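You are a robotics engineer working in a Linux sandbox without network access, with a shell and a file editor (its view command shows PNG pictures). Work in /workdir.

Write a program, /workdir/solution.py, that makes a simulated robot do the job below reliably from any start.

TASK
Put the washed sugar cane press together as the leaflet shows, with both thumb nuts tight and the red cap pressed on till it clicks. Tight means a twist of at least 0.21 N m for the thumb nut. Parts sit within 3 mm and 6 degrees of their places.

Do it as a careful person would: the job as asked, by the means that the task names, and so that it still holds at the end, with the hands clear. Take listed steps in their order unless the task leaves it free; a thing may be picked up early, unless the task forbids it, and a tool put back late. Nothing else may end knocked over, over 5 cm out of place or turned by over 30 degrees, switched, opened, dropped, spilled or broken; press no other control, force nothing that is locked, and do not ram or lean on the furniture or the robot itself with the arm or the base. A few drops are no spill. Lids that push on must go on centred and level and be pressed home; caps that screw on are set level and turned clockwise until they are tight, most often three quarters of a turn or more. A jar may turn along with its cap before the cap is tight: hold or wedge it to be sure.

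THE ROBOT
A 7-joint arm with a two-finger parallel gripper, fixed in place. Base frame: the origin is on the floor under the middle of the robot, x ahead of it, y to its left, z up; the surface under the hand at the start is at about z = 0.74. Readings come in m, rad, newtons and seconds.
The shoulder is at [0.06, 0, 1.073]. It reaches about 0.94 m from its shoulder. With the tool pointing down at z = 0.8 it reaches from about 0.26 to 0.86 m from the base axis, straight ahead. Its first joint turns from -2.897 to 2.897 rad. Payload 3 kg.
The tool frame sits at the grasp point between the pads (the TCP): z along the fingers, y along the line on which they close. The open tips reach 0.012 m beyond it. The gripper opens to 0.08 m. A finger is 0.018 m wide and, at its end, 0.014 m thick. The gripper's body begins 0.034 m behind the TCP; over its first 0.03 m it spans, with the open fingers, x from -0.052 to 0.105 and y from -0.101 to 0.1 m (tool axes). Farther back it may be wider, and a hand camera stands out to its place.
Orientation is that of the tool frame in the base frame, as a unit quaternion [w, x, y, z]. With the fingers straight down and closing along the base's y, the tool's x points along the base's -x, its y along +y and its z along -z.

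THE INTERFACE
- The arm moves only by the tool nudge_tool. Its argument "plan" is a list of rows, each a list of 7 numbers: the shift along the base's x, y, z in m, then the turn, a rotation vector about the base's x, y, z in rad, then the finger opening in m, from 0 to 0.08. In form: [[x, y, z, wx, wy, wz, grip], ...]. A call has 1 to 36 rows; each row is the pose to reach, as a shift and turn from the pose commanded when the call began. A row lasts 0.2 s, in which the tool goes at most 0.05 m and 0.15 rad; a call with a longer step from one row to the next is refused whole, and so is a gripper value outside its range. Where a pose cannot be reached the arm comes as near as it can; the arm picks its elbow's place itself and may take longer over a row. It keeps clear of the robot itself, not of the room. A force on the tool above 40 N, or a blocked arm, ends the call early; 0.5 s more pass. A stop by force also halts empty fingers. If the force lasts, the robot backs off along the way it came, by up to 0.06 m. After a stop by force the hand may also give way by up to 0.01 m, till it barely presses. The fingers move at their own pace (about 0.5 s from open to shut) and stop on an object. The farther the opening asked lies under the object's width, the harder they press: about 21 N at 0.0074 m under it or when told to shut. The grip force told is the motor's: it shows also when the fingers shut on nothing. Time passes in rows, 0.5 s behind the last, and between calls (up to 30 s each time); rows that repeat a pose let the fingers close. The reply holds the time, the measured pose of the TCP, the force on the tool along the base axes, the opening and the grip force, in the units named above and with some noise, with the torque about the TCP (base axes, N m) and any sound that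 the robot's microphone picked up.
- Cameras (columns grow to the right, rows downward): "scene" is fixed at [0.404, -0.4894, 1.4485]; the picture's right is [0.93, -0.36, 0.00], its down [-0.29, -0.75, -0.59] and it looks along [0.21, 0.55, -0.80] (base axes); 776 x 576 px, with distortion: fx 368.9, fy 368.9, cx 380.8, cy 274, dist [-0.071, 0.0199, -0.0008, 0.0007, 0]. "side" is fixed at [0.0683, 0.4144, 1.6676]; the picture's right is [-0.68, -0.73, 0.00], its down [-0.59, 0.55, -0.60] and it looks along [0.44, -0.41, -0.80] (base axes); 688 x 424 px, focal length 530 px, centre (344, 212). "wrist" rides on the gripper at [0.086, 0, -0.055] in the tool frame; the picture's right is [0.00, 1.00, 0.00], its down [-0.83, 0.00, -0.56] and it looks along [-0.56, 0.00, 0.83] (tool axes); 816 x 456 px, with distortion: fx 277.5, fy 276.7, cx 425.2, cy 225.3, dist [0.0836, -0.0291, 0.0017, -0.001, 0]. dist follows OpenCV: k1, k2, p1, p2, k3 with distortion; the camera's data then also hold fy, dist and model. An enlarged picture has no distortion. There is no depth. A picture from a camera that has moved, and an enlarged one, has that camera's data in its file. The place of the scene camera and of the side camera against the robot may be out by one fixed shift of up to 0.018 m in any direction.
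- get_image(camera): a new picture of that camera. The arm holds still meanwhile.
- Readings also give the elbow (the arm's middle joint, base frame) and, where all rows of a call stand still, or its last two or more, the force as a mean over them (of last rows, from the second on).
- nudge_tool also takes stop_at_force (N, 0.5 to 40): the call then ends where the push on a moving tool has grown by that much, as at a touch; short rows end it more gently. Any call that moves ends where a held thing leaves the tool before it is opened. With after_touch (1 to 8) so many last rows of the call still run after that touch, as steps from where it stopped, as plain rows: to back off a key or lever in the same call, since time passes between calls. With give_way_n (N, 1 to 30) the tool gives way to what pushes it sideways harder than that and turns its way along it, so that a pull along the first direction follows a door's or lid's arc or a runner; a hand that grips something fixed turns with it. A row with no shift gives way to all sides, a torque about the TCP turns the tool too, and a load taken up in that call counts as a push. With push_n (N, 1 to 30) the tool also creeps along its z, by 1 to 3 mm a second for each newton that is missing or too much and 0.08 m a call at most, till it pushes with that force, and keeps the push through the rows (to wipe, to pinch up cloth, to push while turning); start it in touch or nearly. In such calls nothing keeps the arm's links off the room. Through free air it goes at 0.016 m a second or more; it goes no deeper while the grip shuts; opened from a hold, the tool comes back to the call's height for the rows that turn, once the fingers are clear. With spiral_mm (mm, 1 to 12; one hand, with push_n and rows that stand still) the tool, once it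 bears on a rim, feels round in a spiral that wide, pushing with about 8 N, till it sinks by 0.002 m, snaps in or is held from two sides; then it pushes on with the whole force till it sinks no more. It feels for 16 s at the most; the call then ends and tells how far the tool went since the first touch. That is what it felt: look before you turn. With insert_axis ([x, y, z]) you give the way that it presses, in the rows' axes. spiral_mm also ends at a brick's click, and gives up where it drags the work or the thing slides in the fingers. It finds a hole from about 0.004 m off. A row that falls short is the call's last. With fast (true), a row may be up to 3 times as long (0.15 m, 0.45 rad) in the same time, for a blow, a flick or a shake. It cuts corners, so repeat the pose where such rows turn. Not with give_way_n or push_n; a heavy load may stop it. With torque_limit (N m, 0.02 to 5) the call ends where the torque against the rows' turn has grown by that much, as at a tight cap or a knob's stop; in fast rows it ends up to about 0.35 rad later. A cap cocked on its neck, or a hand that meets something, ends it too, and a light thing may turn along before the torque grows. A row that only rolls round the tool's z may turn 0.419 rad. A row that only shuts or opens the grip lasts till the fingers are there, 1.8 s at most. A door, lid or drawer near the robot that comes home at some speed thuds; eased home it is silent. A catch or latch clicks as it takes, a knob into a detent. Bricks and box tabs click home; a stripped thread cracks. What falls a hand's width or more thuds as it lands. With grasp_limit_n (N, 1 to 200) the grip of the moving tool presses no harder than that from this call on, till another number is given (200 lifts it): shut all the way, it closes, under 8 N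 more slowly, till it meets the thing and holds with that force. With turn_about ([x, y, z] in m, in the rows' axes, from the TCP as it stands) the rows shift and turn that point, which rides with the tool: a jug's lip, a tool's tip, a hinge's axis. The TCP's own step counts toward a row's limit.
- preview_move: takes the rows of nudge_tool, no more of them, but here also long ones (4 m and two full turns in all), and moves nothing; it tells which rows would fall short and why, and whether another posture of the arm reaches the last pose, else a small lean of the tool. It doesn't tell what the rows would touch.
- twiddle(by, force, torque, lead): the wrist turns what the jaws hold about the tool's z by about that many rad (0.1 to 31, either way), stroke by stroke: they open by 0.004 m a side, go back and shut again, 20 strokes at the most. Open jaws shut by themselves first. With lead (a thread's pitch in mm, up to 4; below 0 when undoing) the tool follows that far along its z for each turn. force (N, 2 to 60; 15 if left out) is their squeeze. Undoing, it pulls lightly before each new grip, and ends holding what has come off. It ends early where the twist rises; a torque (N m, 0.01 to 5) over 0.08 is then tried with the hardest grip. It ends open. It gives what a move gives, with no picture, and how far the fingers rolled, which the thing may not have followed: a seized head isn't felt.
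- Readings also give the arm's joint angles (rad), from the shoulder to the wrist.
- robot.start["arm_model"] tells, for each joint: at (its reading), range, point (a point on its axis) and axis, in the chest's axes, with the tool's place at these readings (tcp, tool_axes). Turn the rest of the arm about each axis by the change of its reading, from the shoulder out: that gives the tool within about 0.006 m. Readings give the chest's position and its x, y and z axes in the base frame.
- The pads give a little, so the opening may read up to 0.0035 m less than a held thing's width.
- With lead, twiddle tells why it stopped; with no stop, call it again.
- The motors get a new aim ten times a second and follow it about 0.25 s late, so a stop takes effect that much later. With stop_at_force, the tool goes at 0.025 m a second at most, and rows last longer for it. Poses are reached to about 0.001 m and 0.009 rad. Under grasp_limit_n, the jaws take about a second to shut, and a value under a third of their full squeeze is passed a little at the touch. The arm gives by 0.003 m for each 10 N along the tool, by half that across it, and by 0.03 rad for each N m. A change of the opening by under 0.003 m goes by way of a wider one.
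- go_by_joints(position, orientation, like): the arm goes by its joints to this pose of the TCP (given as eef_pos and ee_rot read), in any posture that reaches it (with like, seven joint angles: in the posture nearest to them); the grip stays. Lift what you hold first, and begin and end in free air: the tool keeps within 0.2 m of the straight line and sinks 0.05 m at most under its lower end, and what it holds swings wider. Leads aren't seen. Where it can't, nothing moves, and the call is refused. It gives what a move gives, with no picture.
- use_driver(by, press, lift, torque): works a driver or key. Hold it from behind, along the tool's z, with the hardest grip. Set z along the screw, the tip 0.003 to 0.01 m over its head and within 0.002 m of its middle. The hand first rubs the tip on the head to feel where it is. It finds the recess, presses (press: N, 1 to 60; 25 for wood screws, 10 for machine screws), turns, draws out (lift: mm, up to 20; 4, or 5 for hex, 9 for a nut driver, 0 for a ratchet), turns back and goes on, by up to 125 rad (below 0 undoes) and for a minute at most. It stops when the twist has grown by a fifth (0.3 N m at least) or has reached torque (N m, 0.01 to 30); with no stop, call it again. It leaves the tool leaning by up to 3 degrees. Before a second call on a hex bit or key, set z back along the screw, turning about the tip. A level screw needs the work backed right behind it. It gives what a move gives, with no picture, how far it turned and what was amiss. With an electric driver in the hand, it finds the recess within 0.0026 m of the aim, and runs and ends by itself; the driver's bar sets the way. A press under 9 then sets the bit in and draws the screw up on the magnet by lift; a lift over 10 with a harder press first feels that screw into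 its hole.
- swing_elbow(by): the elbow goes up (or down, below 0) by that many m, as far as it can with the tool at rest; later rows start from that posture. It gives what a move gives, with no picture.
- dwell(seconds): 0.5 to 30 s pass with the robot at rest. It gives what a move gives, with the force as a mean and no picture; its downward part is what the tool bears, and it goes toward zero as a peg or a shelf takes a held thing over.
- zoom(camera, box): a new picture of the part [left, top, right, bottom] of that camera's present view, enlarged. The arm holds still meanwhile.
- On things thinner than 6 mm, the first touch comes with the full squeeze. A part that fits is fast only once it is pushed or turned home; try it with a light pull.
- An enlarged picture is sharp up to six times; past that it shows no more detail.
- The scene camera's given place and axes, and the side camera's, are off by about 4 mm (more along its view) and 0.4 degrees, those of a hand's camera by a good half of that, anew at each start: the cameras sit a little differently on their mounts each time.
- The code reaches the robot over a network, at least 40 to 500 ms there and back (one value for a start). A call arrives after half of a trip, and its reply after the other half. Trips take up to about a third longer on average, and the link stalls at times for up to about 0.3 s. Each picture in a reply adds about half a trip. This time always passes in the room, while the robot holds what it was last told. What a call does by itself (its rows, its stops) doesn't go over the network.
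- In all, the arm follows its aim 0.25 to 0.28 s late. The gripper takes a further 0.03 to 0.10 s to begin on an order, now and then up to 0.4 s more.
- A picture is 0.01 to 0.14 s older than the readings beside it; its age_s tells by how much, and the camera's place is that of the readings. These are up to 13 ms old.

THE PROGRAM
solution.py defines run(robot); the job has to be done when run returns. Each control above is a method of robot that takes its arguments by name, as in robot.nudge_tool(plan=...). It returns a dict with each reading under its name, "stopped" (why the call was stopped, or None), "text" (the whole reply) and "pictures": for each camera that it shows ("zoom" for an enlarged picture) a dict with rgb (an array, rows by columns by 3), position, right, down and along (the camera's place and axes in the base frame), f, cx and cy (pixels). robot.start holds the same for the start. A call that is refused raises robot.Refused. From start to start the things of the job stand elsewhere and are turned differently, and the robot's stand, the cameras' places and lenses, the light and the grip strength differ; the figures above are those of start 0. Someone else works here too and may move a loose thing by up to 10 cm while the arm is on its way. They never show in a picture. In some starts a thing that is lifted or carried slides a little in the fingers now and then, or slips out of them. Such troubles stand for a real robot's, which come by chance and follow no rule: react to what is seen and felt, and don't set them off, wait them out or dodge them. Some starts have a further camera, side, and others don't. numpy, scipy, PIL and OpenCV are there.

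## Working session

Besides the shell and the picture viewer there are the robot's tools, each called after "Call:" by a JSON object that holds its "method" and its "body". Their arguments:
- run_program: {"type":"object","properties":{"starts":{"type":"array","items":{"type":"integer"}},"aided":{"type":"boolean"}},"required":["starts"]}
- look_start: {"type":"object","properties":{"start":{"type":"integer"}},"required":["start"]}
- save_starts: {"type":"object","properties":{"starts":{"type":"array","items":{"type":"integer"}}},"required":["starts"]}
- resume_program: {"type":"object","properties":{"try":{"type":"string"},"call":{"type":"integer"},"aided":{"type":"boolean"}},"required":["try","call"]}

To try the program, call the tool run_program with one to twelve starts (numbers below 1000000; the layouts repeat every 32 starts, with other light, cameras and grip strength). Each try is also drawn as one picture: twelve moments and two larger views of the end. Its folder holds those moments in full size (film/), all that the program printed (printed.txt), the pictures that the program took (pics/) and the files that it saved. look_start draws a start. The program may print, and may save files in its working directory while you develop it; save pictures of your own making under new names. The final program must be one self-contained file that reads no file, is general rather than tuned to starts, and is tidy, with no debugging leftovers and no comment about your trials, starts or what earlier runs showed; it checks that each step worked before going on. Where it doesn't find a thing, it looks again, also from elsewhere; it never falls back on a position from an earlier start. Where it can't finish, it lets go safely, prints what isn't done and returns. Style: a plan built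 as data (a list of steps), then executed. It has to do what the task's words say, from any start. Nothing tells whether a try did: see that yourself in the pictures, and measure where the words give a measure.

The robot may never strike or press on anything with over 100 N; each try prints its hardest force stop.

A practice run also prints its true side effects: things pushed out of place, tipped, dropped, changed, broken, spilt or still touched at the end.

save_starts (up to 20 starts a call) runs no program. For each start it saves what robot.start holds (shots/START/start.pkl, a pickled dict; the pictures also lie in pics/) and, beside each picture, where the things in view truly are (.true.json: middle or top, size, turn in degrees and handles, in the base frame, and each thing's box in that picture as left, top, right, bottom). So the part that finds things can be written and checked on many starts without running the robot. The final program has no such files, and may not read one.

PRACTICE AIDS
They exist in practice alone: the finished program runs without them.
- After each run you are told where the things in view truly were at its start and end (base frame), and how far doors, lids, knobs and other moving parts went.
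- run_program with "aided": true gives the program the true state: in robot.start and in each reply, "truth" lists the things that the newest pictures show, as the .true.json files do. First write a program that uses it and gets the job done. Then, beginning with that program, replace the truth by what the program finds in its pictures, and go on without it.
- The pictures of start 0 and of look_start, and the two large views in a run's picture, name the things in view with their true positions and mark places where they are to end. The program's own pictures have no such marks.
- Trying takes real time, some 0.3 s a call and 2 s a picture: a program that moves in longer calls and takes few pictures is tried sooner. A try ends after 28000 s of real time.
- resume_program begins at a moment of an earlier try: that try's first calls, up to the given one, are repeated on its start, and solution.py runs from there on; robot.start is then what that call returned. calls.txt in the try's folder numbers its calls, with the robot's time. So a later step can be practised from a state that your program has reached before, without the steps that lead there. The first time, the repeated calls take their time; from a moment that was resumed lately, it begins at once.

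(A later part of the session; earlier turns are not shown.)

```bash
cd /workdir && cat src/p2_vision.py src/p3_detect.py
```

```text
# ---------------------------------------------------------------- pictures and fitting

def look_up(image, pixels):
    grid = np.atleast_2d(pixels[..., 0]).astype(np.float32), np.atleast_2d(pixels[..., 1]).astype(np.float32)
    return cv2.remap(image, *grid, cv2.INTER_LINEAR).reshape(pixels.shape[:-1] + image.shape[2:])


class View:
    """A picture and the camera that took it. fix mends the camera's reported pose."""

    def __init__(self, picture, fix=np.eye(4), opening=None):
        self.rgb = np.asarray(picture["rgb"])
        axes = np.column_stack([picture["right"], picture["down"], picture["along"]])
        self.reported = pose(1000 * np.array(picture["position"]) - TABLE,
                             Rotation.from_matrix(axes).as_matrix())
        self.pose = self.reported @ fix
        self.focal = np.array([picture["f"], picture.get("fy", picture["f"])], float)
        self.centre = np.array([picture["cx"], picture["cy"]]) - 0.5
        self.lens = np.array(picture.get("dist", np.zeros(5)), float)
        self.size = np.array(self.rgb.shape[1::-1])
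        self.grains = {}
        self.clear = np.ones(self.rgb.shape[:2], np.float32)
        for solid in fingers(opening) if opening is not None else ():
            corners = self.project(carry(self.reported @ inv(MOUNT), surface(solid)))
            cv2.fillConvexPoly(self.clear, cv2.convexHull(corners.astype(np.int32)), 0)

    @property
    def eye(self):
        return self.pose[:3, 3]

    def project(self, points):
        seen = (points - self.eye) @ self.pose[:3, :3]
        flat = seen[..., :2] / np.maximum(seen[..., 2:], 1e-3)
        if self.lens.any():
            k1, k2, p1, p2, k3 = self.lens
            x, y = flat[..., 0], flat[..., 1]
            r2 = np.minimum(x * x + y * y, 3.2)
            gain = 1 + r2 * (k1 + r2 * (k2 + r2 * k3))
            flat = np.stack([x * gain + 2 * p1 * x * y + p2 * (r2 + 2 * x * x),
                             y * gain + p1 * (r2 + 2 * y * y) + 2 * p2 * x * y], axis=-1)
        return np.clip(self.centre + self.focal * flat, -9999, 9999)

    def shows(self, points):
        return look_up(self.clear, self.project(points)) > 0.99

    def scale(self, point):
        """Pixels to the mm at a point."""
        return self.focal[0] / max((point - self.eye) @ self.pose[:3, 2], 20)

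    def across(self, place, edges):
        """Where edge points of a thing at that place (or places) show, and the normals there."""
        pixels = self.project(carry(place, edges[:, :3]))
        along = unit(self.project(carry(place, edges[:, :3] + 0.1 * edges[:, 3:])) - pixels)
        return pixels, along[..., ::-1] * (1, -1)

    def slopes(self, blur):
        image = cv2.GaussianBlur(22 * np.sqrt(self.rgb.astype(np.float32) + 10), (0, 0), blur)
        return cv2.Sobel(image, -1, 1, 0) / 8, cv2.Sobel(image, -1, 0, 1) / 8

    @cached_property
    def sharp_slopes(self):
        return self.slopes(0.9)

    def grain(self, blur):
        """The direction of the edges, as the cosine and sine of its double, fading where they are faint."""
        if blur not in self.grains:
            gx, gy = self.slopes(blur)
            xx, xy, yy = ((a * b).sum(axis=2) for a, b in ((gx, gx), (gx, gy), (gy, gy)))
            self.grains[blur] = np.dstack([xx - yy, 2 * xy]) / (xx + yy + 25 / blur ** 1.4)[..., None]
        return self.grains[blur]

    def nearest_edges(self, pixels, normals, reach):
        """How far along its normal each point has an edge of the picture, and if it has one."""
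        offsets = np.arange(-np.ceil(2 * reach) - 1, np.ceil(2 * reach) + 2) / 2
        grid = (pixels[:, None] + offsets[:, None] * normals[:, None]).astype(np.float32)
        gx, gy = (cv2.remap(slope, grid, None, cv2.INTER_CUBIC) for slope in self.sharp_slopes)
        nx, ny = normals[:, 0, None, None], normals[:, 1, None, None]
        steep, askew = norm(gx * nx + gy * ny, axis=2), norm(gx * ny - gy * nx, axis=2)
        mid = steep[:, 1:-1]
        peak = (mid >= steep[:, :-2]) & (mid > steep[:, 2:]) & (mid > 2.2) & (mid > 1.5 * askew[:, 1:-1])
        worth = peak * np.minimum(mid, 25) ** 0.5 * np.exp(-(offsets[1:-1] / reach) ** 2)
        best, rows = worth.argmax(axis=1), np.arange(len(pixels))
        before, at, after = (steep[rows, best + k] for k in range(3))
        fine = np.clip(0.25 * (before - after) / np.minimum(before - 2 * at + after, -1e-6), -0.5, 0.5)
        return offsets[best + 1] + fine, worth.max(axis=1) > 0


def sighted(shape, place, view, screens=()):
    """The edges of a thing that a view shows. screens are (pose, solids) that may hide them."""
    edges = shape.outline((inv(place) @ view.pose)[:3, 3])
    points = carry(place, edges[:, :3])
    clear = view.shows(points)
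    for frame, solids in screens:
        back = inv(frame)
        clear &= ~hidden(carry(back, points), (back @ view.pose)[:3, 3], solids, 0.2)
    return edges[clear]


def rank(shape, places, views, step, screens=()):
    """How well the views' edges agree with a thing at each of places that lie step apart."""
    marks = np.zeros(len(places))
    attitudes, group = np.unique(places[:, :3, :3].round(4), axis=0, return_inverse=True)
    for index, attitude in enumerate(attitudes):
        members = np.flatnonzero(group.ravel() == index)
        middle, weight = pose(places[members, :3, 3].mean(axis=0), attitude), 1e-6
        for view in views:
            edges = sighted(shape, middle, view, screens)
            if len(edges) >= 10:
                scale = view.scale(middle[:3, 3])
                nx, ny = view.across(middle, edges)[1].T
                grain = view.grain(1.5 ** round(np.log(max(1, 0.45 * step * scale)) / np.log(1.5)))
                found = look_up(grain, view.project(carry(places[members], edges[:, :3])))
                marks[members] += scale * (found[..., 0] @ (nx * nx - ny * ny) + found[..., 1] @ (2 * nx * ny))
                weight += scale * len(edges)
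        marks[members] /= weight
    return marks


def refine(shape, start, views, slack, reaches, pivot=None, screens=(), mount_slack=(0,) * 6):
    """Fit a thing's edges to the views' edges.

    slack says how far it may shift along and turn about the axes of pivot; mount_slack does the
    same for the camera on its mount. Gives the pose, the share of edges found and the mount's change.
    """
    pivot = start if pivot is None else pivot
    rest = inv(pivot) @ start
    slack = np.array([*slack, *mount_slack], float)
    free = np.flatnonzero(slack)
    state, support = np.zeros(12), 0.0

    def placed(values, view):
        return view.pose @ inv(twist(values[6:])) @ inv(view.pose) @ pivot @ twist(values[:6]) @ rest

    for reach in reaches:
        slopes, misses, hits = [], [], []
        for view in views:
            place = placed(state, view)
            edges = sighted(shape, place, view, screens)
            if len(edges) < 10:
                continue
            scale = view.scale(carry(place, edges[:, :3]).mean(axis=0))
            pixels, normals = view.across(place, edges)
            miss, hit = view.nearest_edges(pixels, normals, max(1.0, reach * scale))
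            moved = np.array([placed(state + 1e-3 * slack * (np.arange(12) == i), view) for i in free])
            change = ((view.project(carry(moved, edges[:, :3])) - pixels) * normals).sum(axis=2).T
            slopes.append(1e3 * change[hit] / scale)
            misses.append(miss[hit] / scale)
            hits.append(hit)
        if sum(map(len, misses)) < 8:
            return start, 0.0, np.eye(4)
        slopes, misses = np.vstack(slopes), np.concatenate(misses)
        support = np.concatenate(hits).mean()
        trust = 40 * len(hits) / len(misses) / 0.2 ** 2
        step = np.zeros(len(free))
        for _ in range(6):
            weights = trust / (1 + ((misses - slopes @ step) / (0.35 * reach)) ** 2)
            step = np.linalg.solve(slopes.T @ (slopes * weights[:, None]) + np.eye(len(free)),
                                   slopes.T @ (weights * misses) - state[free] / slack[free])
        state[free] += step * slack[free]
    return pivot @ twist(state[:6]) @ rest, support, twist(state[6:])


def grid_of(start, pivot, xs=(0,), ys=(0,), zs=(0,), turns=(np.eye(4),)):
    """The start pose turned about the pivot by each of turns and shifted along the pivot's axes."""
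    moves = np.array(np.meshgrid(xs, ys, zs)).reshape(3, -1).T @ pivot[:3, :3].T
    places = np.repeat([pivot @ each @ inv(pivot) @ start for each in turns], len(moves), axis=0)
    places[:, :3, 3] += np.tile(moves, (len(turns), 1))
    return places


def span(reach, step):
    return np.arange(-round(reach / step), round(reach / step) + 1) * step


def best_fit(shape, places, views, step, slack, pivot=None, screens=(), tries=3):
    """Refine the likeliest few of the places; gives the best pose and its share of edges found."""
    marks = rank(shape, places, views, step, screens)
    probes = np.vstack(shape.edges)[::7, :3]
    reaches = (1.3 * step, step, 0.7 * step, 0.5, 0.4, 0.35)
    fits = []
    for _ in range(tries):
        start = places[marks.argmax()]
        about = start if pivot is None else start @ pivot
        fits.append(refine(shape, start, views, slack, reaches, about, screens)[:2])
        marks[norm(carry(places - start, probes), axis=2).max(axis=1) < 1.8 * step] = -1
    return max(fits, key=lambda fit: fit[1])


# ---------------------------------------------------------------- finding things

CELL = 3.0
BENCH = (-276, 400, -585, 585)    # the part of the table that is searched, in the press's frame
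FAMILIES = (("carton",), ("leaflet",), ("holder",), ("plate",), ("crank",), ("gear",), ("cap",),
            ("bushing", "nut"), ("strainer",), ("short roller", "long roller"))


class Chart:
    """A piece of the table seen from above, put together from views."""

    def __init__(self, frame, bounds, views):
        self.frame, self.views = frame, views
        x, y = np.meshgrid(np.arange(*bounds[:2], CELL), np.arange(*bounds[2:], CELL))
        self.cells = np.dstack([x, y, 0 * x])
        self.tints = [self.classify(view) for view in views]

    def points(self, z):
        return carry(self.frame, self.cells + (0, 0, z))

    def classify(self, view):
        """Masks of a view's colours, judged against the table's colour."""
        image = np.log(cv2.GaussianBlur(view.rgb.astype(np.float32), (0, 0), 0.7) + 8)
        green = (image[..., 1] - image[..., 0] > 0.11) & (image[..., 1] - image[..., 2] > 0.03)
        ground = self.points(0)[::6, :2 * self.cells.shape[1] // 3:6]
        seen = look_up(image, view.project(ground))[view.shows(ground)]
        r, g, b = cv2.split(image - np.median(seen, axis=0).astype(np.float32) if len(seen) else image)
        red = r - g > 0.6
        gold = (g - b > 0.2) & ~green
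        plain = ~(red | gold | green)
        busy = norm(np.concatenate(view.slopes(1.0), axis=2), axis=2) > 7
        steel = plain & ((2 * g - b - r < -0.065) | busy)
        return {"green": green, "red": red, "gold": gold, "dark": plain & (g < -0.6), "steel": steel}

    def tint(self, name, z):
        """How much of a colour each cell shows at a height, over all views that see it."""
        total, weight, points = 0.0, 1e-3, self.points(z)
        for view, masks in zip(self.views, self.tints):
            pixels = view.project(points)
            sharpness = (400 / norm(points - view.eye, axis=2)) ** 2
            total = total + sharpness * look_up(masks[name] * view.clear, pixels)
            weight = weight + sharpness * look_up(view.clear, pixels)
        return (total / weight).astype(np.float32)

    def matches(self, evidence, marks, yaws, taken, count):
        """The poses at which the marks, turned by one of yaws, cover most and their surroundings least."""
        half = int(norm(marks[:, :2], axis=1).max() / CELL) + 5
        fits = []
        for yaw in yaws:
            inner = np.zeros((2 * half + 1,) * 2, np.float32)
            inner[tuple(np.round(carry(turn(z=yaw), marks)[:, 1::-1] / CELL + half).astype(int).T)] = 1
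            inner = cv2.morphologyEx(inner, cv2.MORPH_CLOSE, np.ones((3, 3) if half < 40 else (7, 7)))
            outer = cv2.dilate(inner, np.ones((3, 3)), iterations=3) - inner
            fits.append(cv2.filter2D(evidence, -1, inner / inner.sum() - 0.8 * outer / outer.sum(),
                                     borderType=cv2.BORDER_REPLICATE))
        best, which = np.max(fits, axis=0) * ~taken, np.argmax(fits, axis=0)
        found = []
        while len(found) < count and best.max() > 0.15:
            cell = np.unravel_index(best.argmax(), best.shape)
            found.append((best[cell], self.frame @ upright(*self.cells[cell][:2], yaws[which[cell]])))
            best[norm(self.cells - self.cells[cell], axis=2) < max(22, half)] = 0
        return found

    def offers(self, kinds, known, count):
        """For each likely spot, a (mark, thing) of each of these kinds that look alike."""
        shape, offers = SHAPES[kinds[0]], []
        for rest in shape.rests:
            cloud, level = carry(rest, shape.cloud), carry(rest, np.array([[0, 0, shape.level]]))[0, 2]
            cloud = cloud[abs(cloud[:, 2] - level) < 45]
            size = norm(cloud[:, :2], axis=1).max()
            step, notch = max(2.0, size / 40), max(5 / size, 3 * DEG)
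            period = shape.period if abs(rest[2, 2]) > 0.99 else 2 * np.pi
            yaws = span(min(period / 2, shape.swing), notch) if period > 1 else [0.0]
            turns = [turn(z=yaw + flip) for yaw in span(min(period / 2, 4 * notch), notch)
                     for flip in ((0, np.pi) if np.ptp(yaws) > 4 else (0,))]
            taken = np.any([(thing.distance(self.points(level)) < 8) | (thing.distance(self.points(3)) < 6)
                            for thing in known], axis=0)
            for colour, start in self.matches(self.tint(shape.tint, level), cloud, yaws, taken,
                                              count + (2 if size > 90 else 10)):
                places = grid_of(start @ rest, start, span(5 * step, step), span(size / 6 + 3 * step, step), turns=turns)
                offers.append([])
                for kind in kinds:
                    place = places[rank(SHAPES[kind], places, self.views, step).argmax()]
                    place = refine(SHAPES[kind], place, self.views, (3, 3, 0, 0, 0, 0.05 * (period > 0)),
                                   (3, 2.5, 2, 2), place @ inv(rest))[0]
                    mark = rank(SHAPES[kind], place[None], self.views, 1.0)[0] + 0.3 * colour
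                    offers[-1].append((mark, Thing(kind, place)))
        return offers

    def search(self, wanted, known):
        """Finds up to so many things of each kind, clear of those that are known."""
        found = []
        for family in FAMILIES:
            kinds = [kind for kind in family if wanted.get(kind)]
            count, chosen = sum(wanted[kind] for kind in kinds), []
            offers = self.offers(kinds, known + found, count) if kinds else []
            for offer in sorted(offers, key=lambda offer: -max(mark for mark, _ in offer)):
                mark, thing = max(offer, key=lambda each: each[0])
                others = known + found + [each[0][1] for each in chosen]
                free = all((other.distance(thing.cloud) < 1).mean() < 0.12 for other in others)
                trace_offer(offer, free)  #D
                if free and mark > 0.33 and len(chosen) < count:
                    chosen.append(offer)
            chosen.sort(key=lambda offer: offer[-1][0] - offer[0][0])
            found += [offer[0 if rank_ < wanted[kinds[0]] else -1][1] for rank_, offer in enumerate(chosen)]
        return found


def spot_press(view):
    """The likeliest pose of the press in a view, by its green rim and sockets, with a mark up to 1."""
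    chart = Chart(np.eye(4), (-100, 1000, -750, 950), [view])
    green, best = chart.tint("green", 50), (0.0, None)
    cells = np.dstack(np.meshgrid(span(135, CELL), span(135, CELL), [0]))
    for yaw in np.arange(0, 360, 6) * DEG:
        x, y, _ = np.moveaxis(carry(turn(z=-yaw), cells), -1, 0)
        edge = beside(slab(*TRAY, 0, 0), x, y)
        socket = np.min([np.hypot(x - at[0], y - at[1]) for at in SOCKETS], axis=0)
        zones = (0.6, (edge < 1) & (edge > -6)), (0.4, socket < 17), (-1.0, (edge < -12) & (socket > 25))
        fit = cv2.filter2D(green, -1, sum(weight * zone / zone.sum() for weight, zone in zones))
        if fit.max() > best[0]:
            best = fit.max(), upright(*chart.cells[np.unravel_index(fit.argmax(), fit.shape)][:2], yaw)
    return best


def calibrate(press, views):
    """From views all round the press: its pose, the camera's true place on its mount, and the support."""
    shape = SHAPES["press"]
    places = grid_of(press, press, span(34, 2), span(34, 2), turns=[turn(z=yaw) for yaw in span(6 * DEG, 3 * DEG)])
    fits = [best_fit(shape, places, [view], 2, (8, 8, 8, 0.01, 0.01, 0.05)) for view in views]
    rows = np.vstack([support ** 2 * np.hstack([np.eye(3, 2), -view.pose[:3, :3], fit[:3, 3:]])
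                      for view, (fit, support) in zip(views, fits)])
    x, y, *offset = np.linalg.lstsq(rows[:, :5], rows[:, 5], rcond=None)[0]
    press = upright(x, y, heading(sum(support ** 2 * fit[:3, 0] for fit, support in fits)))
    for view in views:
        view.pose = view.pose @ shift(*offset)
    press, support, change = refine(shape, press, views, (5, 5, 0, 0, 0, 0.05),
                                    (2, 1.5, 1, 0.7, 0.5, 0.5, 0.4, 0.35), mount_slack=(4, 4, 4, 0.006, 0.006, 0.006))
    log('calib', np.array([s for _, s in fits]), ps(press), support, (shift(*offset) @ change)[:3, 3], 1000 * turn_between(np.eye(4), change))  #D
    return press, inv(views[0].reported) @ views[0].pose @ change, support
```

```bash
cd /workdir && cat src/p4_arm.py src/p5_plan.py
```

```text
# ---------------------------------------------------------------- the arm

DOWN = turn(y=np.pi)
ROLL_MIDDLE, ROLL_SWING = 45 * DEG, 159 * DEG


def azimuth(place):
    return heading(place[:3, 3] - SHOULDER)


def posture(tool):
    """A tool pose as the arm feels it: its lean (outward frame) and its roll from the outward line."""
    axes = turn(z=-azimuth(tool)) @ tool @ DOWN
    sideways = np.cross((0, 0, 1), axes[:3, 2])
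    lean = unit(sideways) * tilt(axes)
    roll = heading((turn(*-lean) @ axes)[:3, 0])
    return lean, ROLL_MIDDLE + wrap(roll - ROLL_MIDDLE)


def wrist(tool):
    axis, outward = tool[:3, 2], turn(z=azimuth(tool))[:3, 0]
    return tool[:3, 3] - 207 * axis - 88 * unit(outward - axis * (outward @ axis))


def stretch(tool):
    return norm(wrist(tool) - SHOULDER)


def reachable(tool):
    lean, roll = posture(tool)
    return 228 < stretch(tool) < 711 and abs(roll - ROLL_MIDDLE) < ROLL_SWING - 0.5 * abs(lean[0])


def awkward(tool):
    """A cost that grows with a sideways lean and toward the limits of the wrist's roll and of the reach."""
    lean, roll = posture(tool)
    return (lean[0] / 0.6) ** 2 + ((roll - ROLL_MIDDLE) / ROLL_SWING) ** 4 + (max(stretch(tool) - 690, 0) / 12) ** 2


def within_reach(tool):
    excess = stretch(tool) - np.clip(stretch(tool), 228, 711)
    return pose(-excess * unit(wrist(tool) - SHOULDER) * (1, 1, 0)) @ tool


def lowest(solids, place):
    """The height of the lowest corner of these solids."""
    x, y, long, wide, radius, bottom, top = np.array(solids).T
    up = place[2, :3]
    return place[2, 3] + np.min(x * up[0] + y * up[1] - long * abs(up[0]) - wide * abs(up[1])
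                                - radius * norm(up[:2]) + np.minimum(bottom * up[2], top * up[2]))


def between(start, end):
    """Poses from start to end, a row apart, that roll the way the wrist allows and keep off the stand."""
    (lean0, roll0), (lean1, roll1) = posture(start), posture(end)
    swing = abs(roll1 - roll0 + wrap(azimuth(end) - azimuth(start))) + norm(lean1 - lean0)
    count = int(max(norm(end[:3, 3] - start[:3, 3]) / 32, swing / 0.125)) + 1
    nearest = min(320, *(norm((each[:3, 3] - SHOULDER)[:2]) for each in (start, end)))
    poses = []
    for share in np.arange(1, count + 1) / count:
        place = start[:3, 3] + share * (end[:3, 3] - start[:3, 3])
        outward = (place - SHOULDER)[:2]
        place[:2] = SHOULDER[:2] + unit(outward) * max(norm(outward), nearest)
        poses.append(pose(place) @ turn(z=heading(outward)) @ turn(*(lean0 + share * (lean1 - lean0)))
                     @ turn(z=roll0 + share * (roll1 - roll0)) @ DOWN)
    return poses


def viewpoint(target, facing, slant, distance):
    """The tool's pose at which the camera looks at a target, by slant from straight down."""
    aim = turn(z=facing) @ turn(y=-slant) @ DOWN
    tool = turn(z=facing) @ turn(y=26 * DEG - slant) @ DOWN
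    return pose(target - distance * aim[:3, 2] - tool[:3, :3] @ MOUNT[:3, 3]) @ tool


class Arm:
    """The robot's controls, in the frame in which the hand camera reports its place."""

    def __init__(self, robot):
        self.robot = robot
        self.fix = np.eye(4)
        self.reply = robot.start
        self.sounds = ""
        self.opening = 80.0
        self.wide = View(robot.start["pictures"]["wrist"])
        self.skew = np.zeros(3)
        self.skew = (self.wide.reported @ inv(MOUNT) - self.tool)[:3, 3]
        self.aim = self.tool

    @property
    def tool(self):
        w, x, y, z = self.reply["ee_rot"]
        return pose(1000 * np.array(self.reply["eef_pos"]) - TABLE + self.skew,
                    Rotation.from_quat((x, y, z, w)).as_matrix())

    @property
    def gap(self):
        return 1000 * self.reply["grip_width"]

    def call(self, control, **arguments):
        self.reply = getattr(self.robot, control)(**arguments)
        self.sounds += "".join(row for row in self.reply["text"].splitlines() if row.startswith("heard"))
        trace_call(self, control, arguments)  #D
        return self.reply["stopped"]

    def follow(self, poses, opening=None, **options):
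        """Go through the poses. Gives the reason if the arm was stopped on its way."""
        self.opening = self.opening if opening is None else float(np.clip(opening, 0, 80))
        poses = self.spaced(poses)
        while poses:
            rows = []
            for target in poses[:36]:
                rotation = turn_between(self.aim, target)
                if norm(rotation) > 2.9:
                    break
                rows.append([*((target - self.aim)[:3, 3] / 1000).tolist(), *rotation.tolist(),
                             self.opening / 1000])
            stopped = self.call("nudge_tool", plan=rows, **options)
            self.aim, poses = poses[len(rows) - 1], poses[len(rows):]
            if stopped or "push_n" in options or norm((self.tool - self.aim)[:3, 3]) > 6 \
                    or norm(turn_between(self.tool, self.aim)) > 0.06:
                self.aim = self.tool
                return stopped or ("push_n" not in options and "fell short")
        return None

    def spaced(self, poses):
        """The poses, with more put in where a step would be too long for one row."""
        last, result = self.aim, []
        for target in poses:
            move, rotation = (target - last)[:3, 3], turn_between(last, target)
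            count = int(max(norm(move) / 48, norm(rotation) / 0.145)) + 1
            result += [pose(last[:3, 3] + k / count * move, turn(*k / count * rotation)[:3, :3] @ last[:3, :3])
                       for k in range(1, count + 1)]
            last = target
        return result

    def grip(self, opening):
        return self.follow([self.aim] * 3, opening)

    def settle(self, target, within, point=np.eye(4)):
        """Work off the sideways miss that the joints' friction leaves, for a point that rides with the tool."""
        for _ in range(4):
            miss = ((target - self.tool) @ point)[:2, 3]
            if norm(miss) < within:
                break
            self.follow([shift(*0.8 * miss) @ self.aim] * 2)

    @property
    def winding(self):
        """How far the first and third joints have turned against each other."""
        return abs(self.reply["joint angles"][2])

    def unwind(self):
        """Bring the elbow back over the line from the shoulder to the hand."""
        if self.winding > 1.2:
            self.follow([within_reach(shift(z=max(360 - self.aim[2, 3], 0)) @ self.aim)])
            joints = self.reply["joint angles"]
            like = [float(azimuth(self.tool)), 0.0, 0.0, joints[3], 0.0, joints[5], joints[6]]
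            with suppress(self.robot.Refused):
                self.call("go_by_joints", position=list(self.reply["eef_pos"]), orientation=list(self.reply["ee_rot"]), like=like)
            self.aim = self.tool
        elif self.winding > 0.5:
            self.call("swing_elbow", by=0.2)

    def picture(self, camera="wrist"):
        picture = self.robot.get_image(camera=camera)["pictures"][camera]
        trace_picture(self, picture)  #D
        return View(picture, self.fix, self.gap) if camera == "wrist" else View(picture)

    def zoom(self, points, border=8.0):
        """An enlarged picture of the hand camera that shows these points and border mm around them."""
        self.wide.pose = self.tool @ MOUNT @ self.fix
        pixels = self.wide.project(points)
        middle = np.clip((pixels.min(axis=0) + pixels.max(axis=0)) / 2, 20, self.wide.size - 20)
        half = np.ptp(pixels, axis=0) / 2 + border * self.wide.scale(points.mean(axis=0))
        half = np.maximum(half, self.wide.size / 12)
        box = [*np.maximum(middle - half, 0), *np.minimum(middle + half, self.wide.size)]
        picture = self.robot.zoom(camera="wrist", box=[round(side) for side in box])["pictures"]["zoom"]
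        trace_picture(self, picture)  #D
        return View(picture, self.fix, self.gap)


# ---------------------------------------------------------------- planning motions

CRUISE = 146.0    # the grasp point's height at which empty fingers pass over all loose parts
MARGIN = 18.0     # kept round the hand and its load on the way


@dataclass
class Grip:
    tool: np.ndarray          # the tool's pose in the part's frame
    width: float
    opening: float
    cost: float


def above(place, height):
    return shift(z=height) @ place


def hover(tool):
    return above(tool, max(CRUISE - tool[2, 3], 60))


def limbs(tool):
    """Points along the wrist, the forearm and the link that reaches round the wrist's left side."""
    middle = wrist(tool)
    along, length = unit(middle - SHOULDER), min(norm(middle - SHOULDER), 719)
    part = (327 ** 2 - 393 ** 2 + length ** 2) / (2 * length)
    elbow = SHOULDER + part * along + np.sqrt(max(327 ** 2 - part ** 2, 0)) * unit((0, 0, 1) - along * along[2])
    hub = middle + 80 * unit(np.cross(turn(z=azimuth(tool))[:3, 0], tool[:3, 2]))
    return np.vstack([np.linspace(tool[:3, 3] - 207 * tool[:3, 2], middle, 3), np.linspace(middle, elbow, 8),
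                      np.linspace(hub, (middle + elbow) / 2, 4)])


class Room:
    """The things that the hand has to keep clear of."""

    def __init__(self, things):
        self.things = things
        self.cloud = np.vstack([thing.cloud for thing in things])
        self.tree = KDTree(self.cloud[::3])

    def without(self, thing):
        return Room([other for other in self.things if other is not thing])

    def near(self, solids, place):
        """How near these solids, set at a place, come to any thing, up to 30 mm."""
        x, y, z = carry(inv(place), self.cloud[self.cloud[:, 2] > lowest(solids, place) - 30]).T
        nearest = 30.0
        for solid in solids:
            close = (z > solid[5] - nearest) & (z < solid[6] + nearest) \
                & (abs(x - solid[0]) < solid[2] + solid[4] + nearest) & (abs(y - solid[1]) < solid[3] + solid[4] + nearest)
            nearest = outside(solid, np.column_stack([x[close], y[close], z[close]])).min(initial=nearest)
            if nearest < 0:
                break
        return nearest

    def clearance(self, tool, opening):
        joints = limbs(tool)
        arm = min(self.tree.query(joints, distance_upper_bound=100)[0].min(), joints[:, 2].min()) - 62
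        return min(self.near(PALM + fingers(opening), tool), arm)

    def admits(self, tool, opening):
        """The clearance of a hand that comes straight down to a pose; below 0 if it cannot."""
        if tilt(tool @ DOWN) > 52 * DEG or lowest(fingers(opening), tool) < 1 or lowest(PALM, tool) < 4 \
                or not all(reachable(above(tool, height)) for height in (0, 60, 120)):
            return -1.0
        room = self.clearance(tool, opening)
        return room if room < 0 else min(room, *(self.clearance(above(tool, up), opening) for up in (12, 30)))

    def route(self, start, end, opening, load=None, floor=0.0):
        """Poses from start to end that rise no more than needed. load is (shape, pose in the tool)."""
        def spare(tool):
            room = min(self.clearance(tool, opening), lowest(PALM + fingers(opening), tool) + 6)
            if load:
                solids, place = load[0].solids, tool @ load[1]
                room = min(room, self.near(solids, place), carry(place, load[0].cloud)[:, 2].min() + 6)
            return min(room - MARGIN, tool[2, 3] - floor)

        path = [start] + between(start, end)
        for index, tool in enumerate(path):
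            while tool[2, 3] < 450 and (lack := -spare(tool)) > 0:
                tool = above(tool, max(lack, 6))
            path[index] = tool
        heights, steps = np.array([tool[2, 3] for tool in path]), np.arange(len(path))
        heights = (heights - 22 * np.maximum(abs(steps - steps[:, None]) - 1, 0)).max(axis=1)
        path = [within_reach(above(tool, height - tool[2, 3])) for tool, height in zip(path, heights)]
        return [path[0], *path, path[-1], end, end]

    def grips(self, thing, leans, serves=None, enough=6):
        """The ways to grip a thing where it lies, the best first; leans count from its own axis."""
        shape, choices = thing.shape, []
        stations = shape.stations if len(leans) > 1 else shape.stations[:1]
        for (height, width), offset, lean, spin in product(stations, shape.offsets, leans, shape.spins):
            sag = 12 * abs(np.cos(lean)) + 9 * abs(np.sin(lean)) - 12
            grip = shift(0, offset, height + sag * (height < 30)) @ turn(z=spin * DEG) @ turn(y=-lean) @ DOWN
            tool = thing.place @ grip
            slant, askew = tilt(tool @ DOWN), abs(tool[2, 1])
            if slant < 52 * DEG and askew < 0.45 and reachable(tool) and (not serves or serves(grip)):
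                choices.append((slant / (15 * DEG) + 8 * askew + awkward(tool) + (offset / 22) ** 2, grip, width))
        others, itself, found = self.without(thing), Room([thing]), []
        for cost, grip, width in sorted(choices, key=lambda choice: choice[0]):
            if sum(each.cost < cost + 1.5 for each in found) >= enough:
                break
            for play in (18, 8, 5):
                tool, opening = thing.place @ grip, min(width + play, 80)
                if itself.near(PALM + fingers(opening), tool) > 1 and (room := others.admits(tool, opening)) > 1.5:
                    found.append(Grip(grip, width, opening, cost + 14 / room + 10 / play))
        return sorted(found, key=lambda grip: grip.cost)

    def best_place(self, places, grip, opening):
        """Of the places for a part, the one that a hand with this grip serves best."""
        def cost(place):
            return awkward(place @ grip) + 20 / max(self.admits(place @ grip, opening) + 1, 0.1)
        return min(places, key=cost)

    def parking(self, thing, grip, rest, spots, suits):
        """A free place on the table where a thing can be left by this grip and that suits the next one."""
        others = self.without(thing)
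        size = norm(carry(rest, thing.shape.cloud)[:, :2], axis=1).max()
        free = np.min([other.distance(spots + (0, 0, z)) for other in others.things for z in (5, 50)], axis=0) - size
        costs = norm(spots - thing.place[:3, 3], axis=1) + 6 * np.maximum(45 - free, 0)
        for index in [index for index in np.argsort(costs) if free[index] > -0.4 * size][:150:5]:
            places = [upright(*spots[index][:2], yaw) @ rest for yaw in np.arange(0, 360, 20) * DEG]
            places.sort(key=lambda place: awkward(place @ grip.tool))
            places = (place for place in places if others.near(thing.shape.solids, place) > 14
                      and others.admits(place @ grip.tool, grip.opening) > 8)
            for place in islice(places, 0, 6, 2):
                moved = Thing(thing.kind, place)
                if suits(Room([*others.things, moved]), moved):
                    return place
        return None


STRAIGHT = (0.0,)
SLANTED = np.arange(-50, 51, 5) * DEG
ANY_LEAN = np.arange(-180, 180, 10) * DEG


def direct(room, thing, seats, enough=3):
    """The grips from straight above that also serve one of the seats, if any are given."""
    def serves(grip):
        return not seats or any(reachable(seat @ grip) for seat in seats)
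    return room.grips(thing, STRAIGHT, serves, enough) if tilt(thing.place) < 10 * DEG else []


def detour(room, thing, seats, spots):
    """A move (thing, grip, place to leave it at) that brings a thing nearer to a direct grip, or None."""
    for grip in room.grips(thing, SLANTED)[:4]:
        place = room.parking(thing, grip, np.eye(4), spots, lambda *moved: direct(*moved, seats, 1))
        if place is not None:
            return thing, grip, place
    for grip in room.grips(thing, ANY_LEAN)[:4] if tilt(thing.place) > 60 * DEG else ():
        rest = thing.shape.rests[1] @ turn(z=-heading(-thing.place[2, :2]))
        place = room.parking(thing, grip, rest, spots, lambda room, moved: room.grips(moved, SLANTED, enough=1))
        if place is not None:
            return thing, grip, place
    return None


def next_move(room, thing, seats, spots):
    """What to take next, by which grip, and where to leave it; no place if it can go to its seat."""
    for grip in direct(room, thing, seats):
        return thing, grip, None
    if move := detour(room, thing, seats, spots):
        return move
    neighbours = [other for other in room.things if other is not thing and not other.fixed and other.shape.stations
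                  and other.distance(thing.cloud).min() < 110]
    neighbours.sort(key=lambda other: (not room.without(other).grips(thing, ANY_LEAN, enough=1), -other.shape.height))
    for other in neighbours:
        if move := detour(room, other, [], spots[thing.distance(spots) > 140]):
            return move
    raise Trouble(f"the hand finds no way to grip the {thing.kind}")
```

```bash
cd /workdir && cat src/p6_job.py src/dev.py
```

```text
# ---------------------------------------------------------------- the job

@dataclass
class Step:
    kind: str
    at: tuple                 # where the part's axis stands in the press
    entry: float              # the height of its foot when it first meets the press
    foot: float               # the height of its foot when it is home
    action: str = "set_in"
    phase: float = 0.0        # its turn against the press, in degrees
    every: float = 10.0       # the turn after which it fits again


PLAN = [
    Step("strainer", DRAIN, 51, 41),
    Step("bushing", FRONT, 56, 42),
    Step("bushing", LEFT, 56, 42),
    Step("bushing", RIGHT, 56, 42),
    Step("short roller", LEFT, 64, 46),
    Step("short roller", RIGHT, 64, 46),
    Step("long roller", FRONT, 64, 46),
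    Step("plate", (0, 0), 171, 121, every=360),
    Step("nut", POSTS[0], 142.5, 133, "screw_on"),
    Step("nut", POSTS[1], 142.5, 133, "screw_on"),
    Step("gear", FRONT, 171, 133, "key_on", phase=0, every=30),
    Step("gear", LEFT, 153, 133, "key_on", phase=21, every=30),
    Step("gear", RIGHT, 153, 133, "key_on", phase=9, every=30),
    Step("crank", FRONT, 171, 147, "key_on", phase=210, every=360),
    Step("cap", FRONT, 171, 162, "press_on"),
]
FURNISHINGS = ("carton", "leaflet", "holder")
NUT_TORQUE = 0.3
ATTEMPTS = 5


class Job:
    def __init__(self, robot):
        self.arm = Arm(robot)
        self.press = None
        self.things = []
        self.surveys = 0
        self.held = None          # the thing in the fingers
        self.hold = np.eye(4)     # the tool's pose in that thing's frame
        self.width = 0.0          # the gap of the fingers on it

    # ------------------------------------------------------------ moving

    @property
    def room(self):
        return Room([thing for thing in self.things if thing is not self.held])

    def move(self, poses, opening=None, **options):
        stopped = self.arm.follow(poses, opening, **options)
        if self.held and self.arm.gap < self.width - 4:
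            lost, self.held = self.held, None
            self.things.remove(lost)
            raise Trouble(f"the {lost.kind} slipped out of the fingers")
        return stopped

    def travel(self, tool, opening=None, floor=CRUISE):
        arm = self.arm
        for _ in range(2):
            if self.held:
                path = self.room.route(arm.aim, tool, arm.gap, (self.held.shape, inv(self.hold)))
            else:
                path = self.room.route(arm.aim, tool, max(arm.gap, opening or 0), floor=floor)
            stopped = self.move(path, opening)
            if not stopped:
                return
            if arm.winding < 1.2:
                break
            arm.unwind()
        raise Trouble(f"the arm was held up on its way ({stopped})")

    def feel_down(self, depth, force, step=1.5):
        """Lower the tool until it meets something; tells if it did."""
        rows = [above(self.arm.aim, -down) for down in np.linspace(0, depth, int(abs(depth) / step) + 2)[1:]]
        return bool(self.move(rows, stop_at_force=force))

    def rise(self):
        self.move([within_reach(above(self.arm.aim, max(30, 210 - self.arm.aim[2, 3])))])

    # ------------------------------------------------------------ looking

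    def find_press(self):
        """Find the press, and with it the camera's true place on the hand."""
        arm = self.arm
        views = [View(picture) for picture in arm.reply["pictures"].values()]
        for bearing in (0, 35, 70, -35, -70, None):
            mark, place = max(map(spot_press, views), key=lambda fit: fit[0])
            log('press', mark, ps(place))  #D
            if mark > 0.5 and self.measure_press(place):
                return
            if bearing is not None:
                target = SHOULDER * (1, 1, 0) + 560 * turn(z=bearing * DEG)[:3, 0]
                self.move([within_reach(above(arm.aim, max(350 - arm.aim[2, 3], 0)))])
                self.move(between(arm.aim, viewpoint(target, bearing * DEG, 22 * DEG, 450)), 80)
                views = [arm.picture(), arm.picture("scene")]
        raise Trouble("the press is nowhere to be seen")

    def measure_press(self, place):
        arm = self.arm
        self.press = Thing("press", place, fixed=True)
        self.things = [self.press]
        bed, views = carry(place, ring(70, 55, -25)[:, :3]), []
        for roll, slant, distance in ((-80, 22, 320), (-80, 26, 185), (10, 26, 185), (55, 14, 330),
                                      (100, 26, 185), (190, 26, 185)):
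            tool = viewpoint(bed.mean(axis=0), azimuth(place) + roll * DEG, slant * DEG, distance)
            self.travel(within_reach(tool), 80, floor=CRUISE if views else 280)
            views.append(arm.zoom(bed, 15))
        self.press.place, fix, support = calibrate(place, views)
        if support > 0.45:
            arm.fix = fix
        return support > 0.45

    def survey(self):
        """Look the whole table over afresh, each time from other places."""
        frame, views = self.press.place, []
        askew, aside = ((0, 0), (25, 50), (-25, -50))[self.surveys % 3]
        self.surveys += 1
        for x, y in ((-130, -390), (-130, -130), (-130, 130), (-130, 390), (80, 390), (80, 130), (80, -130), (80, -390)):
            target = carry(frame, np.array([[x, y + aside, 0.0]]))[0]
            tools = [viewpoint(target, heading(frame[:3, 0]) + askew * DEG, slant * DEG, 400) for slant in range(10, 51, 8)]
            self.travel(next(filter(reachable, tools), within_reach(tools[0])), 80, floor=280)
            views.append(self.arm.picture())
        known = [thing for thing in self.things if thing.fixed]
        wanted = Counter([*FURNISHINGS, *(step.kind for step in PLAN)]) - Counter(thing.kind for thing in known)
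        self.things = known + Chart(frame, BENCH, views).search(wanted, known)
        trace_survey(self, views)  #D

    def screens(self, thing):
        return [(other.place, other.shape.solids) for other in self.things
                if other is not thing and apart(other.place, thing.place) < 200]

    def inspect(self, thing):
        """Measure a loose thing where it lies."""
        shape, start = thing.shape, thing.place
        view = self.arm.zoom(thing.cloud, 14)
        pivot = upright(*thing.cloud.mean(axis=0)[:2], heading(start[:3, 1]))
        if tilt(start) > 60 * DEG or shape.period > 1:
            yaws = np.concatenate([span(12.5, 2.5), span(12.5, 2.5) + 180])
        else:
            yaws = span(30 if shape.period else 0, 2.5)
        places = grid_of(start, pivot, span(11, 1.2), span(11, 1.2), turns=[turn(z=yaw * DEG) for yaw in yaws])
        place, support = best_fit(shape, places, [view], 1.2, (3, 3, 0, 0, 0, 0.1 * (len(yaws) > 1)),
                                  inv(start) @ pivot, self.screens(thing))
        trace_fit('inspect', view, shape, start, place, support)  #D
        if support < 0.48:
            raise Trouble(f"the {thing.kind} is not where it was seen")
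        thing.place = place

    def measure_hold(self):
        """Find out if the held thing has moved in the fingers."""
        arm, shape = self.arm, self.held.shape
        view = arm.zoom(carry(arm.tool @ inv(self.hold), shape.core), 10)
        tool = view.reported @ inv(MOUNT)
        start, screens, spin = tool @ inv(self.hold), [(tool, fingers(arm.gap))], 0.03 * bool(shape.period)
        places = grid_of(start, tool, span(6, 1), (0,), span(8, 1), [turn(y=lean * DEG) for lean in span(12, 2)])
        place, support = best_fit(shape, places, [view], 1.0, (3, 0.3, 2, 0.005, 0.06, spin), self.hold, screens)
        trace_fit('hold', view, shape, start, place, support, tool)  #D
        if support < 0.45:
            raise Trouble(f"the {self.held.kind} does not sit in the fingers as it should")
        sideways, _, along = tool[:3, :3].T @ (place - start)[:3, 3]
        if np.ptp(shape.core, axis=0).max() < 70 and abs(sideways) < 3.5 and norm(turn_between(start, place)[:2]) < 3 * DEG:
            # One picture tells a small thing's distance less well than the grasp does.
            slid = pose((along + 0.67 * sideways) * tool[:3, 2]) @ start
            place = refine(shape, slid, [view], (0, 0, 2, 0, 0, spin), (1, 0.7, 0.5), tool, screens)[0]
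            log('   kept', tool[:3, :3].T @ (place - start)[:3, 3])  #D
        self.hold = inv(place) @ tool

    def measure_shaft(self, step):
        """The turn of the hexagon on a roller's shaft against the press."""
        shape = SHAPES["long shaft" if step.at == FRONT else "short shaft"]
        start = self.press.place @ upright(*step.at, z=46)
        top = carry(start, shape.cloud)
        screens = [(thing.place, thing.shape.solids) for thing in self.things if thing.fixed and thing.kind == "gear"]
        places = grid_of(start, start, span(1.5, 0.5), span(1.5, 0.5), span(1, 1),
                         [turn(z=yaw * DEG) for yaw in span(30, 3)])
        for facing in (0, 70, -70):
            self.travel(within_reach(viewpoint(top.mean(axis=0), azimuth(start) + facing * DEG, 26 * DEG, 110)), 80)
            view = self.arm.zoom(top, 5)
            place, support = best_fit(shape, places, [view], 0.5, (1, 1, 1, 0, 0, 0.1), screens=screens)
            trace_fit('shaft', view, shape, start, place, support)  #D
            if support > 0.6:
                break
        return heading((inv(self.press.place) @ place)[:3, 0])

    def seated(self, thing, seat):
        """Look if a part sits in its seat."""
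        shape = thing.shape
        thing.place = seat
        view = self.arm.zoom(carry(seat, shape.core), 10)
        yaws = span({"gear": 30, "crank": 12}.get(thing.kind, 0), 3)
        places = grid_of(seat, seat, span(1, 1), span(1, 1), np.arange(-3, 26), [turn(z=yaw * DEG) for yaw in yaws])
        place, support = best_fit(shape, places, [view], 1.0, (0.3, 0.3, 3, 0.02, 0.02, 0.1 * bool(shape.period)),
                                  screens=self.screens(thing))
        trace_fit('check', view, shape, seat, place, support, self.press.place)  #D
        if support > 0.5:
            thing.place = place
        return support > 0.5 and norm((place - seat)[:3, 3]) < 4 and tilt(place) < 5 * DEG

    # ------------------------------------------------------------ taking and leaving

    def pick(self, thing, grip):
        arm = self.arm
        tool = thing.place @ grip.tool
        clear = thing.cloud[:, 2].max() - lowest(fingers(grip.opening), tool) + 4
        path = between(arm.aim, above(tool, clear))
        self.move(path + path[-1:], grip.opening)
        arm.settle(tool, 0.8)
        if self.feel_down(arm.tool[2, 3] - tool[2, 3], 6, step=4) and arm.tool[2, 3] > tool[2, 3] + 2.5:
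            raise Trouble(f"the fingers met something on their way down to the {thing.kind}")
        arm.grip(0)
        if abs(arm.gap + 0.5 - grip.width) > 3:
            arm.grip(grip.opening)
            raise Trouble(f"the fingers did not close on the {thing.kind}")
        self.held, self.width, self.hold = thing, arm.gap, inv(thing.place) @ arm.tool
        closing = self.hold[:3, 1]
        self.hold[:3, 3] -= closing * (closing @ (self.hold - grip.tool)[:3, 3])

    def poise(self, place):
        """Bring the held thing to a place, exactly."""
        self.travel(above(place, 10) @ self.hold)
        self.measure_hold()
        self.move([above(place, 3) @ self.hold, place @ self.hold, place @ self.hold])
        self.arm.settle(place @ self.hold, 0.5, inv(self.hold))

    def let_go(self, play=8):
        arm = self.arm
        self.held.place, self.held = arm.tool @ inv(self.hold), None
        self.move([arm.aim] * 2, self.width + 1.5 + play)
        self.move([above(arm.aim, 5), above(arm.aim, 15), above(arm.aim, 35)])

    def park(self, place):
        thing = self.held
        self.poise(above(place, 5))
        self.feel_down(10, 3, step=1)
        self.let_go(12)
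        thing.place = place

    @property
    def spots(self):
        """Places on the table that may serve to leave a part at."""
        x, y = np.meshgrid(np.arange(-210, 170, 20.0), np.arange(-500, 501, 20.0))
        spots = carry(self.press.place, np.column_stack([x.ravel(), y.ravel(), 0 * x.ravel()]))
        return spots[abs(norm((spots - SHOULDER)[:, :2], axis=1) - 550) < 150]

    def fetch(self, kind, seats):
        """Get a part into the fingers by a grip that serves its seat."""
        loose = [thing for thing in self.things if thing.kind == kind and not thing.fixed]
        if not loose:
            raise Trouble(f"no {kind} was found")
        wanted = min(loose, key=lambda thing: (not direct(self.room, thing, seats, 1), apart(thing.place, self.press.place)))
        measured = None
        for _ in range(14):
            thing, grip, place = next_move(self.room, wanted, seats, self.spots)
            log(' grip', thing.kind, ts(thing.place @ grip.tool), grip.tool[:3, 3], grip.opening, grip.cost, place is not None and ps(place))  #D
            tool = hover(thing.place @ grip.tool)
            if norm((tool - self.arm.aim)[:3, 3]) > 6 or norm(turn_between(tool, self.arm.aim)) > 6 * DEG:
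                self.travel(tool, grip.opening)
            if measured is not thing:
                self.inspect(thing)
                measured = thing
                continue
            self.pick(thing, grip)
            if place is None:
                return
            self.park(place)
            measured = None
        raise Trouble(f"the {kind} could not be brought into a good grip")

    # ------------------------------------------------------------ seating parts

    @property
    def height(self):
        """How high the held thing's foot is."""
        return (self.arm.tool @ inv(self.hold))[2, 3]

    def swivel(self, angle, lift=0.0):
        """Turn the held thing about its own axis."""
        place = above(self.arm.aim, lift) @ inv(self.hold)
        shares = [*np.linspace(0, 1, int(abs(angle) / 0.06) + 2), 1]
        self.move([place @ turn(z=angle * share) @ self.hold for share in shares])

    def sink(self, goal, beyond, swivels=(), feel_round=True):
        """Lower the held thing's foot to a height, feeling for the way in where it catches."""
        for angle in (0, *swivels):
            if angle:
                self.swivel(angle * DEG, lift=1.5)
            self.feel_down(self.height - goal + beyond, 8)
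            for _ in range(2 * feel_round):
                if self.height > goal + 2:
                    self.move([self.arm.aim] * 3, push_n=10, spiral_mm=3.5)
            log(' height', self.height, goal)  #D
            if self.height < goal + 3.5:
                return
        raise Trouble(f"the {self.held.kind} did not go in")

    def set_in(self, step, seat):
        self.poise(above(seat, step.entry - step.foot + 3))
        self.sink(step.foot, 3, swivels=(0.7, -1.4))
        self.let_go()

    def screw_on(self, step, seat):
        arm = self.arm
        self.poise(above(seat, step.entry - step.foot + 3))
        self.feel_down(self.height - step.foot, 5, step=1)
        log(' height', self.height, step.foot)  #D
        roll = arm.reply["joint angles"][6]
        for _ in range(6):
            arm.call("twiddle", by=31, force=15, torque=NUT_TORQUE, lead=1.25)
            if tight := "torque asked for" in arm.reply["text"]:
                break
        arm.aim, self.held = arm.tool, None
        back = roll - arm.reply["joint angles"][6]
        self.move([above(arm.aim, 15), above(arm.aim, 35)], arm.gap)
        self.move([arm.aim @ turn(z=back * share) for share in np.linspace(0, 1, 9)[1:]])
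        if not tight:
            raise Trouble("the nut did not come tight")

    def key_on(self, step, seat):
        """Slip a part on its hexagon, turn it with the roller to where it belongs, and lower it home."""
        corner = 30 * DEG if step.kind == "crank" else 0
        askew = wrap(self.shaft + corner - heading((inv(self.press.place) @ seat)[:3, 0]), 60 * DEG)
        log(' askew', np.degrees(askew))  #D
        self.poise(above(seat, step.entry - step.foot + 3) @ turn(z=askew))
        keyed = 148 if step.kind == "gear" else 152
        self.sink(keyed - 0.7, -0.7, swivels=(8, -16, 24, -32))
        if self.height > step.foot + 2:
            self.swivel(wrap(heading(seat[:3, 0]) - heading((self.arm.tool @ inv(self.hold))[:3, 0])), lift=0.3)
            self.sink(step.foot, 3, swivels=(10, -20, 25), feel_round=step.kind == "crank")
        self.let_go(6)

    def press_on(self, step, seat):
        arm = self.arm
        self.poise(above(seat, step.entry - step.foot + 3))
        arm.sounds = ""
        self.sink(step.foot + 1.5, 2)
        for force in (22, 34):
            if "snap" not in arm.sounds and "click" not in arm.sounds:
                self.feel_down(3 + 0.4 * force, force, step=1)
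        log(' height', self.height, step.foot)  #D
        if "snap" not in arm.sounds and "click" not in arm.sounds:
            raise Trouble("the cap did not click")
        self.move([arm.tool])
        self.let_go()

    def carry_out(self, step):
        seats = [self.press.place @ upright(*step.at, (step.phase + yaw) * DEG, step.foot)
                 for yaw in np.arange(0, 360, step.every)]
        self.arm.unwind()
        if step.action == "key_on":
            self.shaft = self.measure_shaft(step)
        self.fetch(step.kind, seats)
        thing = self.held
        seat = self.room.best_place([seat for seat in seats if reachable(seat @ self.hold)] or seats, self.hold, self.width + 8)
        getattr(self, step.action)(step, seat)
        if not self.seated(thing, seat):
            raise Trouble(f"the {step.kind} does not sit in its place")
        thing.fixed = True

    def put_down(self):
        """Leave what the fingers hold on the table."""
        self.rise()
        if self.held:
            thing = self.held
            thing.place = self.arm.tool @ inv(self.hold)
            grip = Grip(self.hold, self.width, min(self.width + 14, 80), 0)
            self.park(self.room.parking(thing, grip, np.eye(4), self.spots, lambda *moved: True))

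    def do(self, step):
        for _ in range(ATTEMPTS):
            try:
                return self.carry_out(step)
            except Trouble as trouble:
                print(f"{step.kind}: {trouble}")
                log('TROUBLE', trouble)  #D
                trace_scene(self)  #D
                self.put_down()
                self.survey()
        raise Trouble(f"the {step.kind} could not be fitted")


def run(robot):
    job = Job(robot)
    resume(job)  #D
    job.find_press()
    job.survey()
    for step in PLAN:
        if skip(job, step): continue  #D
        job.do(step)
    job.rise()
import os, pickle, time, traceback, base64
_LOG=None; _T0=time.time(); _STATE={'calls':0,'pics':0,'fits':0,'from':0}; RESUME=None; STOP_AT=99
def log(*a):
    global _LOG
    if _LOG is None: _LOG=open('log.txt','w')
    print(*[np.round(x,2).tolist() if isinstance(x,(np.ndarray,float,np.floating)) else x for x in a],file=_LOG,flush=True)
def ps(m):
    return '(%.1f %.1f %.1f yaw %.1f tilt %.1f)'%(*m[:3,3],np.degrees(heading(m[:3,0])),np.degrees(tilt(m)))
def ts(m):
    l,r=posture(m); return '(%.1f %.1f %.1f roll %.1f lean %.1f,%.1f)'%(*m[:3,3],np.degrees(r),*np.degrees(l[:2]))
def trace_call(arm,control,args):
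    _STATE['calls']+=1; r=arm.reply
    known=('t:','eef_pos','ee_rot','ft_','grip_width','grasp_force','joint','elbow','chest','mean force','truth')
    extra=[l for l in r['text'].splitlines() if not l.startswith(known)]
    a=' '.join(str(len(v)) if k=='plan' else '%s=%s'%(k[:5],np.round(v,3)) for k,v in args.items())
    log('   #%d t%.0f %s'%(_STATE['calls'],r['t'],control[:2]),a,ts(arm.tool),'w%.1f'%arm.gap,'F%.0f,%.0f,%.1f'%tuple(r['ft_force']),'T%.2f,%.2f,%.2f'%tuple(r['ft_torque']),'q%.1f,%.1f,%.1f'%tuple(np.array(r['joint angles'])[[0,2,6]]),(' | '.join(extra) or r['stopped'] or '').split('; the commanded')[0].replace('the force on the tool changed by as much as was asked','force'))
def trace_picture(arm,picture):
    _STATE['calls']+=1; _STATE['pics']+=1
    d=(View(picture).reported@inv(MOUNT)-arm.tool)[:3,3]
    if 0.3<norm(d)<50: log('   skew',d)
def trace_fit(name,view,shape,start,place,support,frame=None):
    _STATE['fits']+=1; n=_STATE['fits']
    frame=np.eye(4) if frame is None else frame; R=frame[:3,:3].T
    log('  fit%d %s %.2f'%(n,name,support),'d',R@(place-start)[:3,3],'rot',np.degrees(R@turn_between(start,place)).round(1),ps(place) if name=='inspect' else '')
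    im=cv2.cvtColor(view.rgb,cv2.COLOR_RGB2BGR)
    for p in view.project(carry(place,sighted(shape,place,view)[:,:3])):
        cv2.circle(im,(int(p[0]*16),int(p[1]*16)),16,(0,0,255),-1,cv2.LINE_AA,4)
    cv2.imwrite('fit%03d.jpg'%n,im)
    keep('fit%03d'%n,dict(name=name,rgb=cv2.imencode('.jpg',view.rgb,[1,97])[1],view={k:v for k,v in vars(view).items() if k in('reported','pose','focal','centre','lens','size')},kind=[k for k in SHAPES if SHAPES[k] is shape][0],start=start,place=place,frame=frame,gap=_STATE['job'].arm.gap,things=[(t.kind,t.place,t.fixed) for t in _STATE['job'].things]))
def keep(name,obj):
    pickle.dump(obj,open(name+'.pkl','wb'))
OFFERS=[]
def trace_offer(offer,free):
    OFFERS.append((offer,free))
def resume(job):
    _STATE['job']=job
    if RESUME is None: return False
    s=pickle.loads(base64.b64decode(RESUME)); job.things=[Thing(*t) for t in s['things']]; job.press=job.things[0]
    a=job.arm; a.fix,a.skew,a.opening=s['fix'],s['skew'],s['opening']; a.aim=a.tool; _STATE['from']=s['index']; _STATE['calls']=s['calls']
    return True
def skip(job,step):
    i=[k for k,s in enumerate(PLAN) if s is step][0]
    if i<_STATE['from'] or i>=STOP_AT: return True
    a=job.arm; keep('state%02d'%i,dict(things=[(t.kind,t.place,t.fixed) for t in job.things],fix=a.fix,skew=a.skew,opening=a.opening,index=i,calls=_STATE['calls']))
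    log('STEP',i,step.kind,step.at,'after call',_STATE['calls'],'real %.0f'%(time.time()-_T0))
    return False
def trace_survey(job,views):
    keep('survey%d'%job.surveys,dict(press=job.press.place,things=[(t.kind,t.place,t.fixed) for t in job.things],views=[dict(rgb=cv2.imencode('.png',v.rgb)[1],view={k:x for k,x in vars(v).items() if k in('reported','pose','focal','centre','lens','size')},gap=80) for v in views]))
    log('  found','; '.join('%s %d,%d%s'%(t.kind[:7],*t.place[:2,3],' L' if tilt(t.place)>0.2 else '') for t in job.things if not t.fixed))
def trace_scene(job):
    _STATE['trouble']=n=_STATE.get('trouble',0)+1
    for c in ('wrist','scene'): cv2.imwrite('trouble%d_%s.jpg'%(n,c),job.arm.picture(c).rgb[...,::-1])
    if n>3: raise SystemExit('too many troubles')
```

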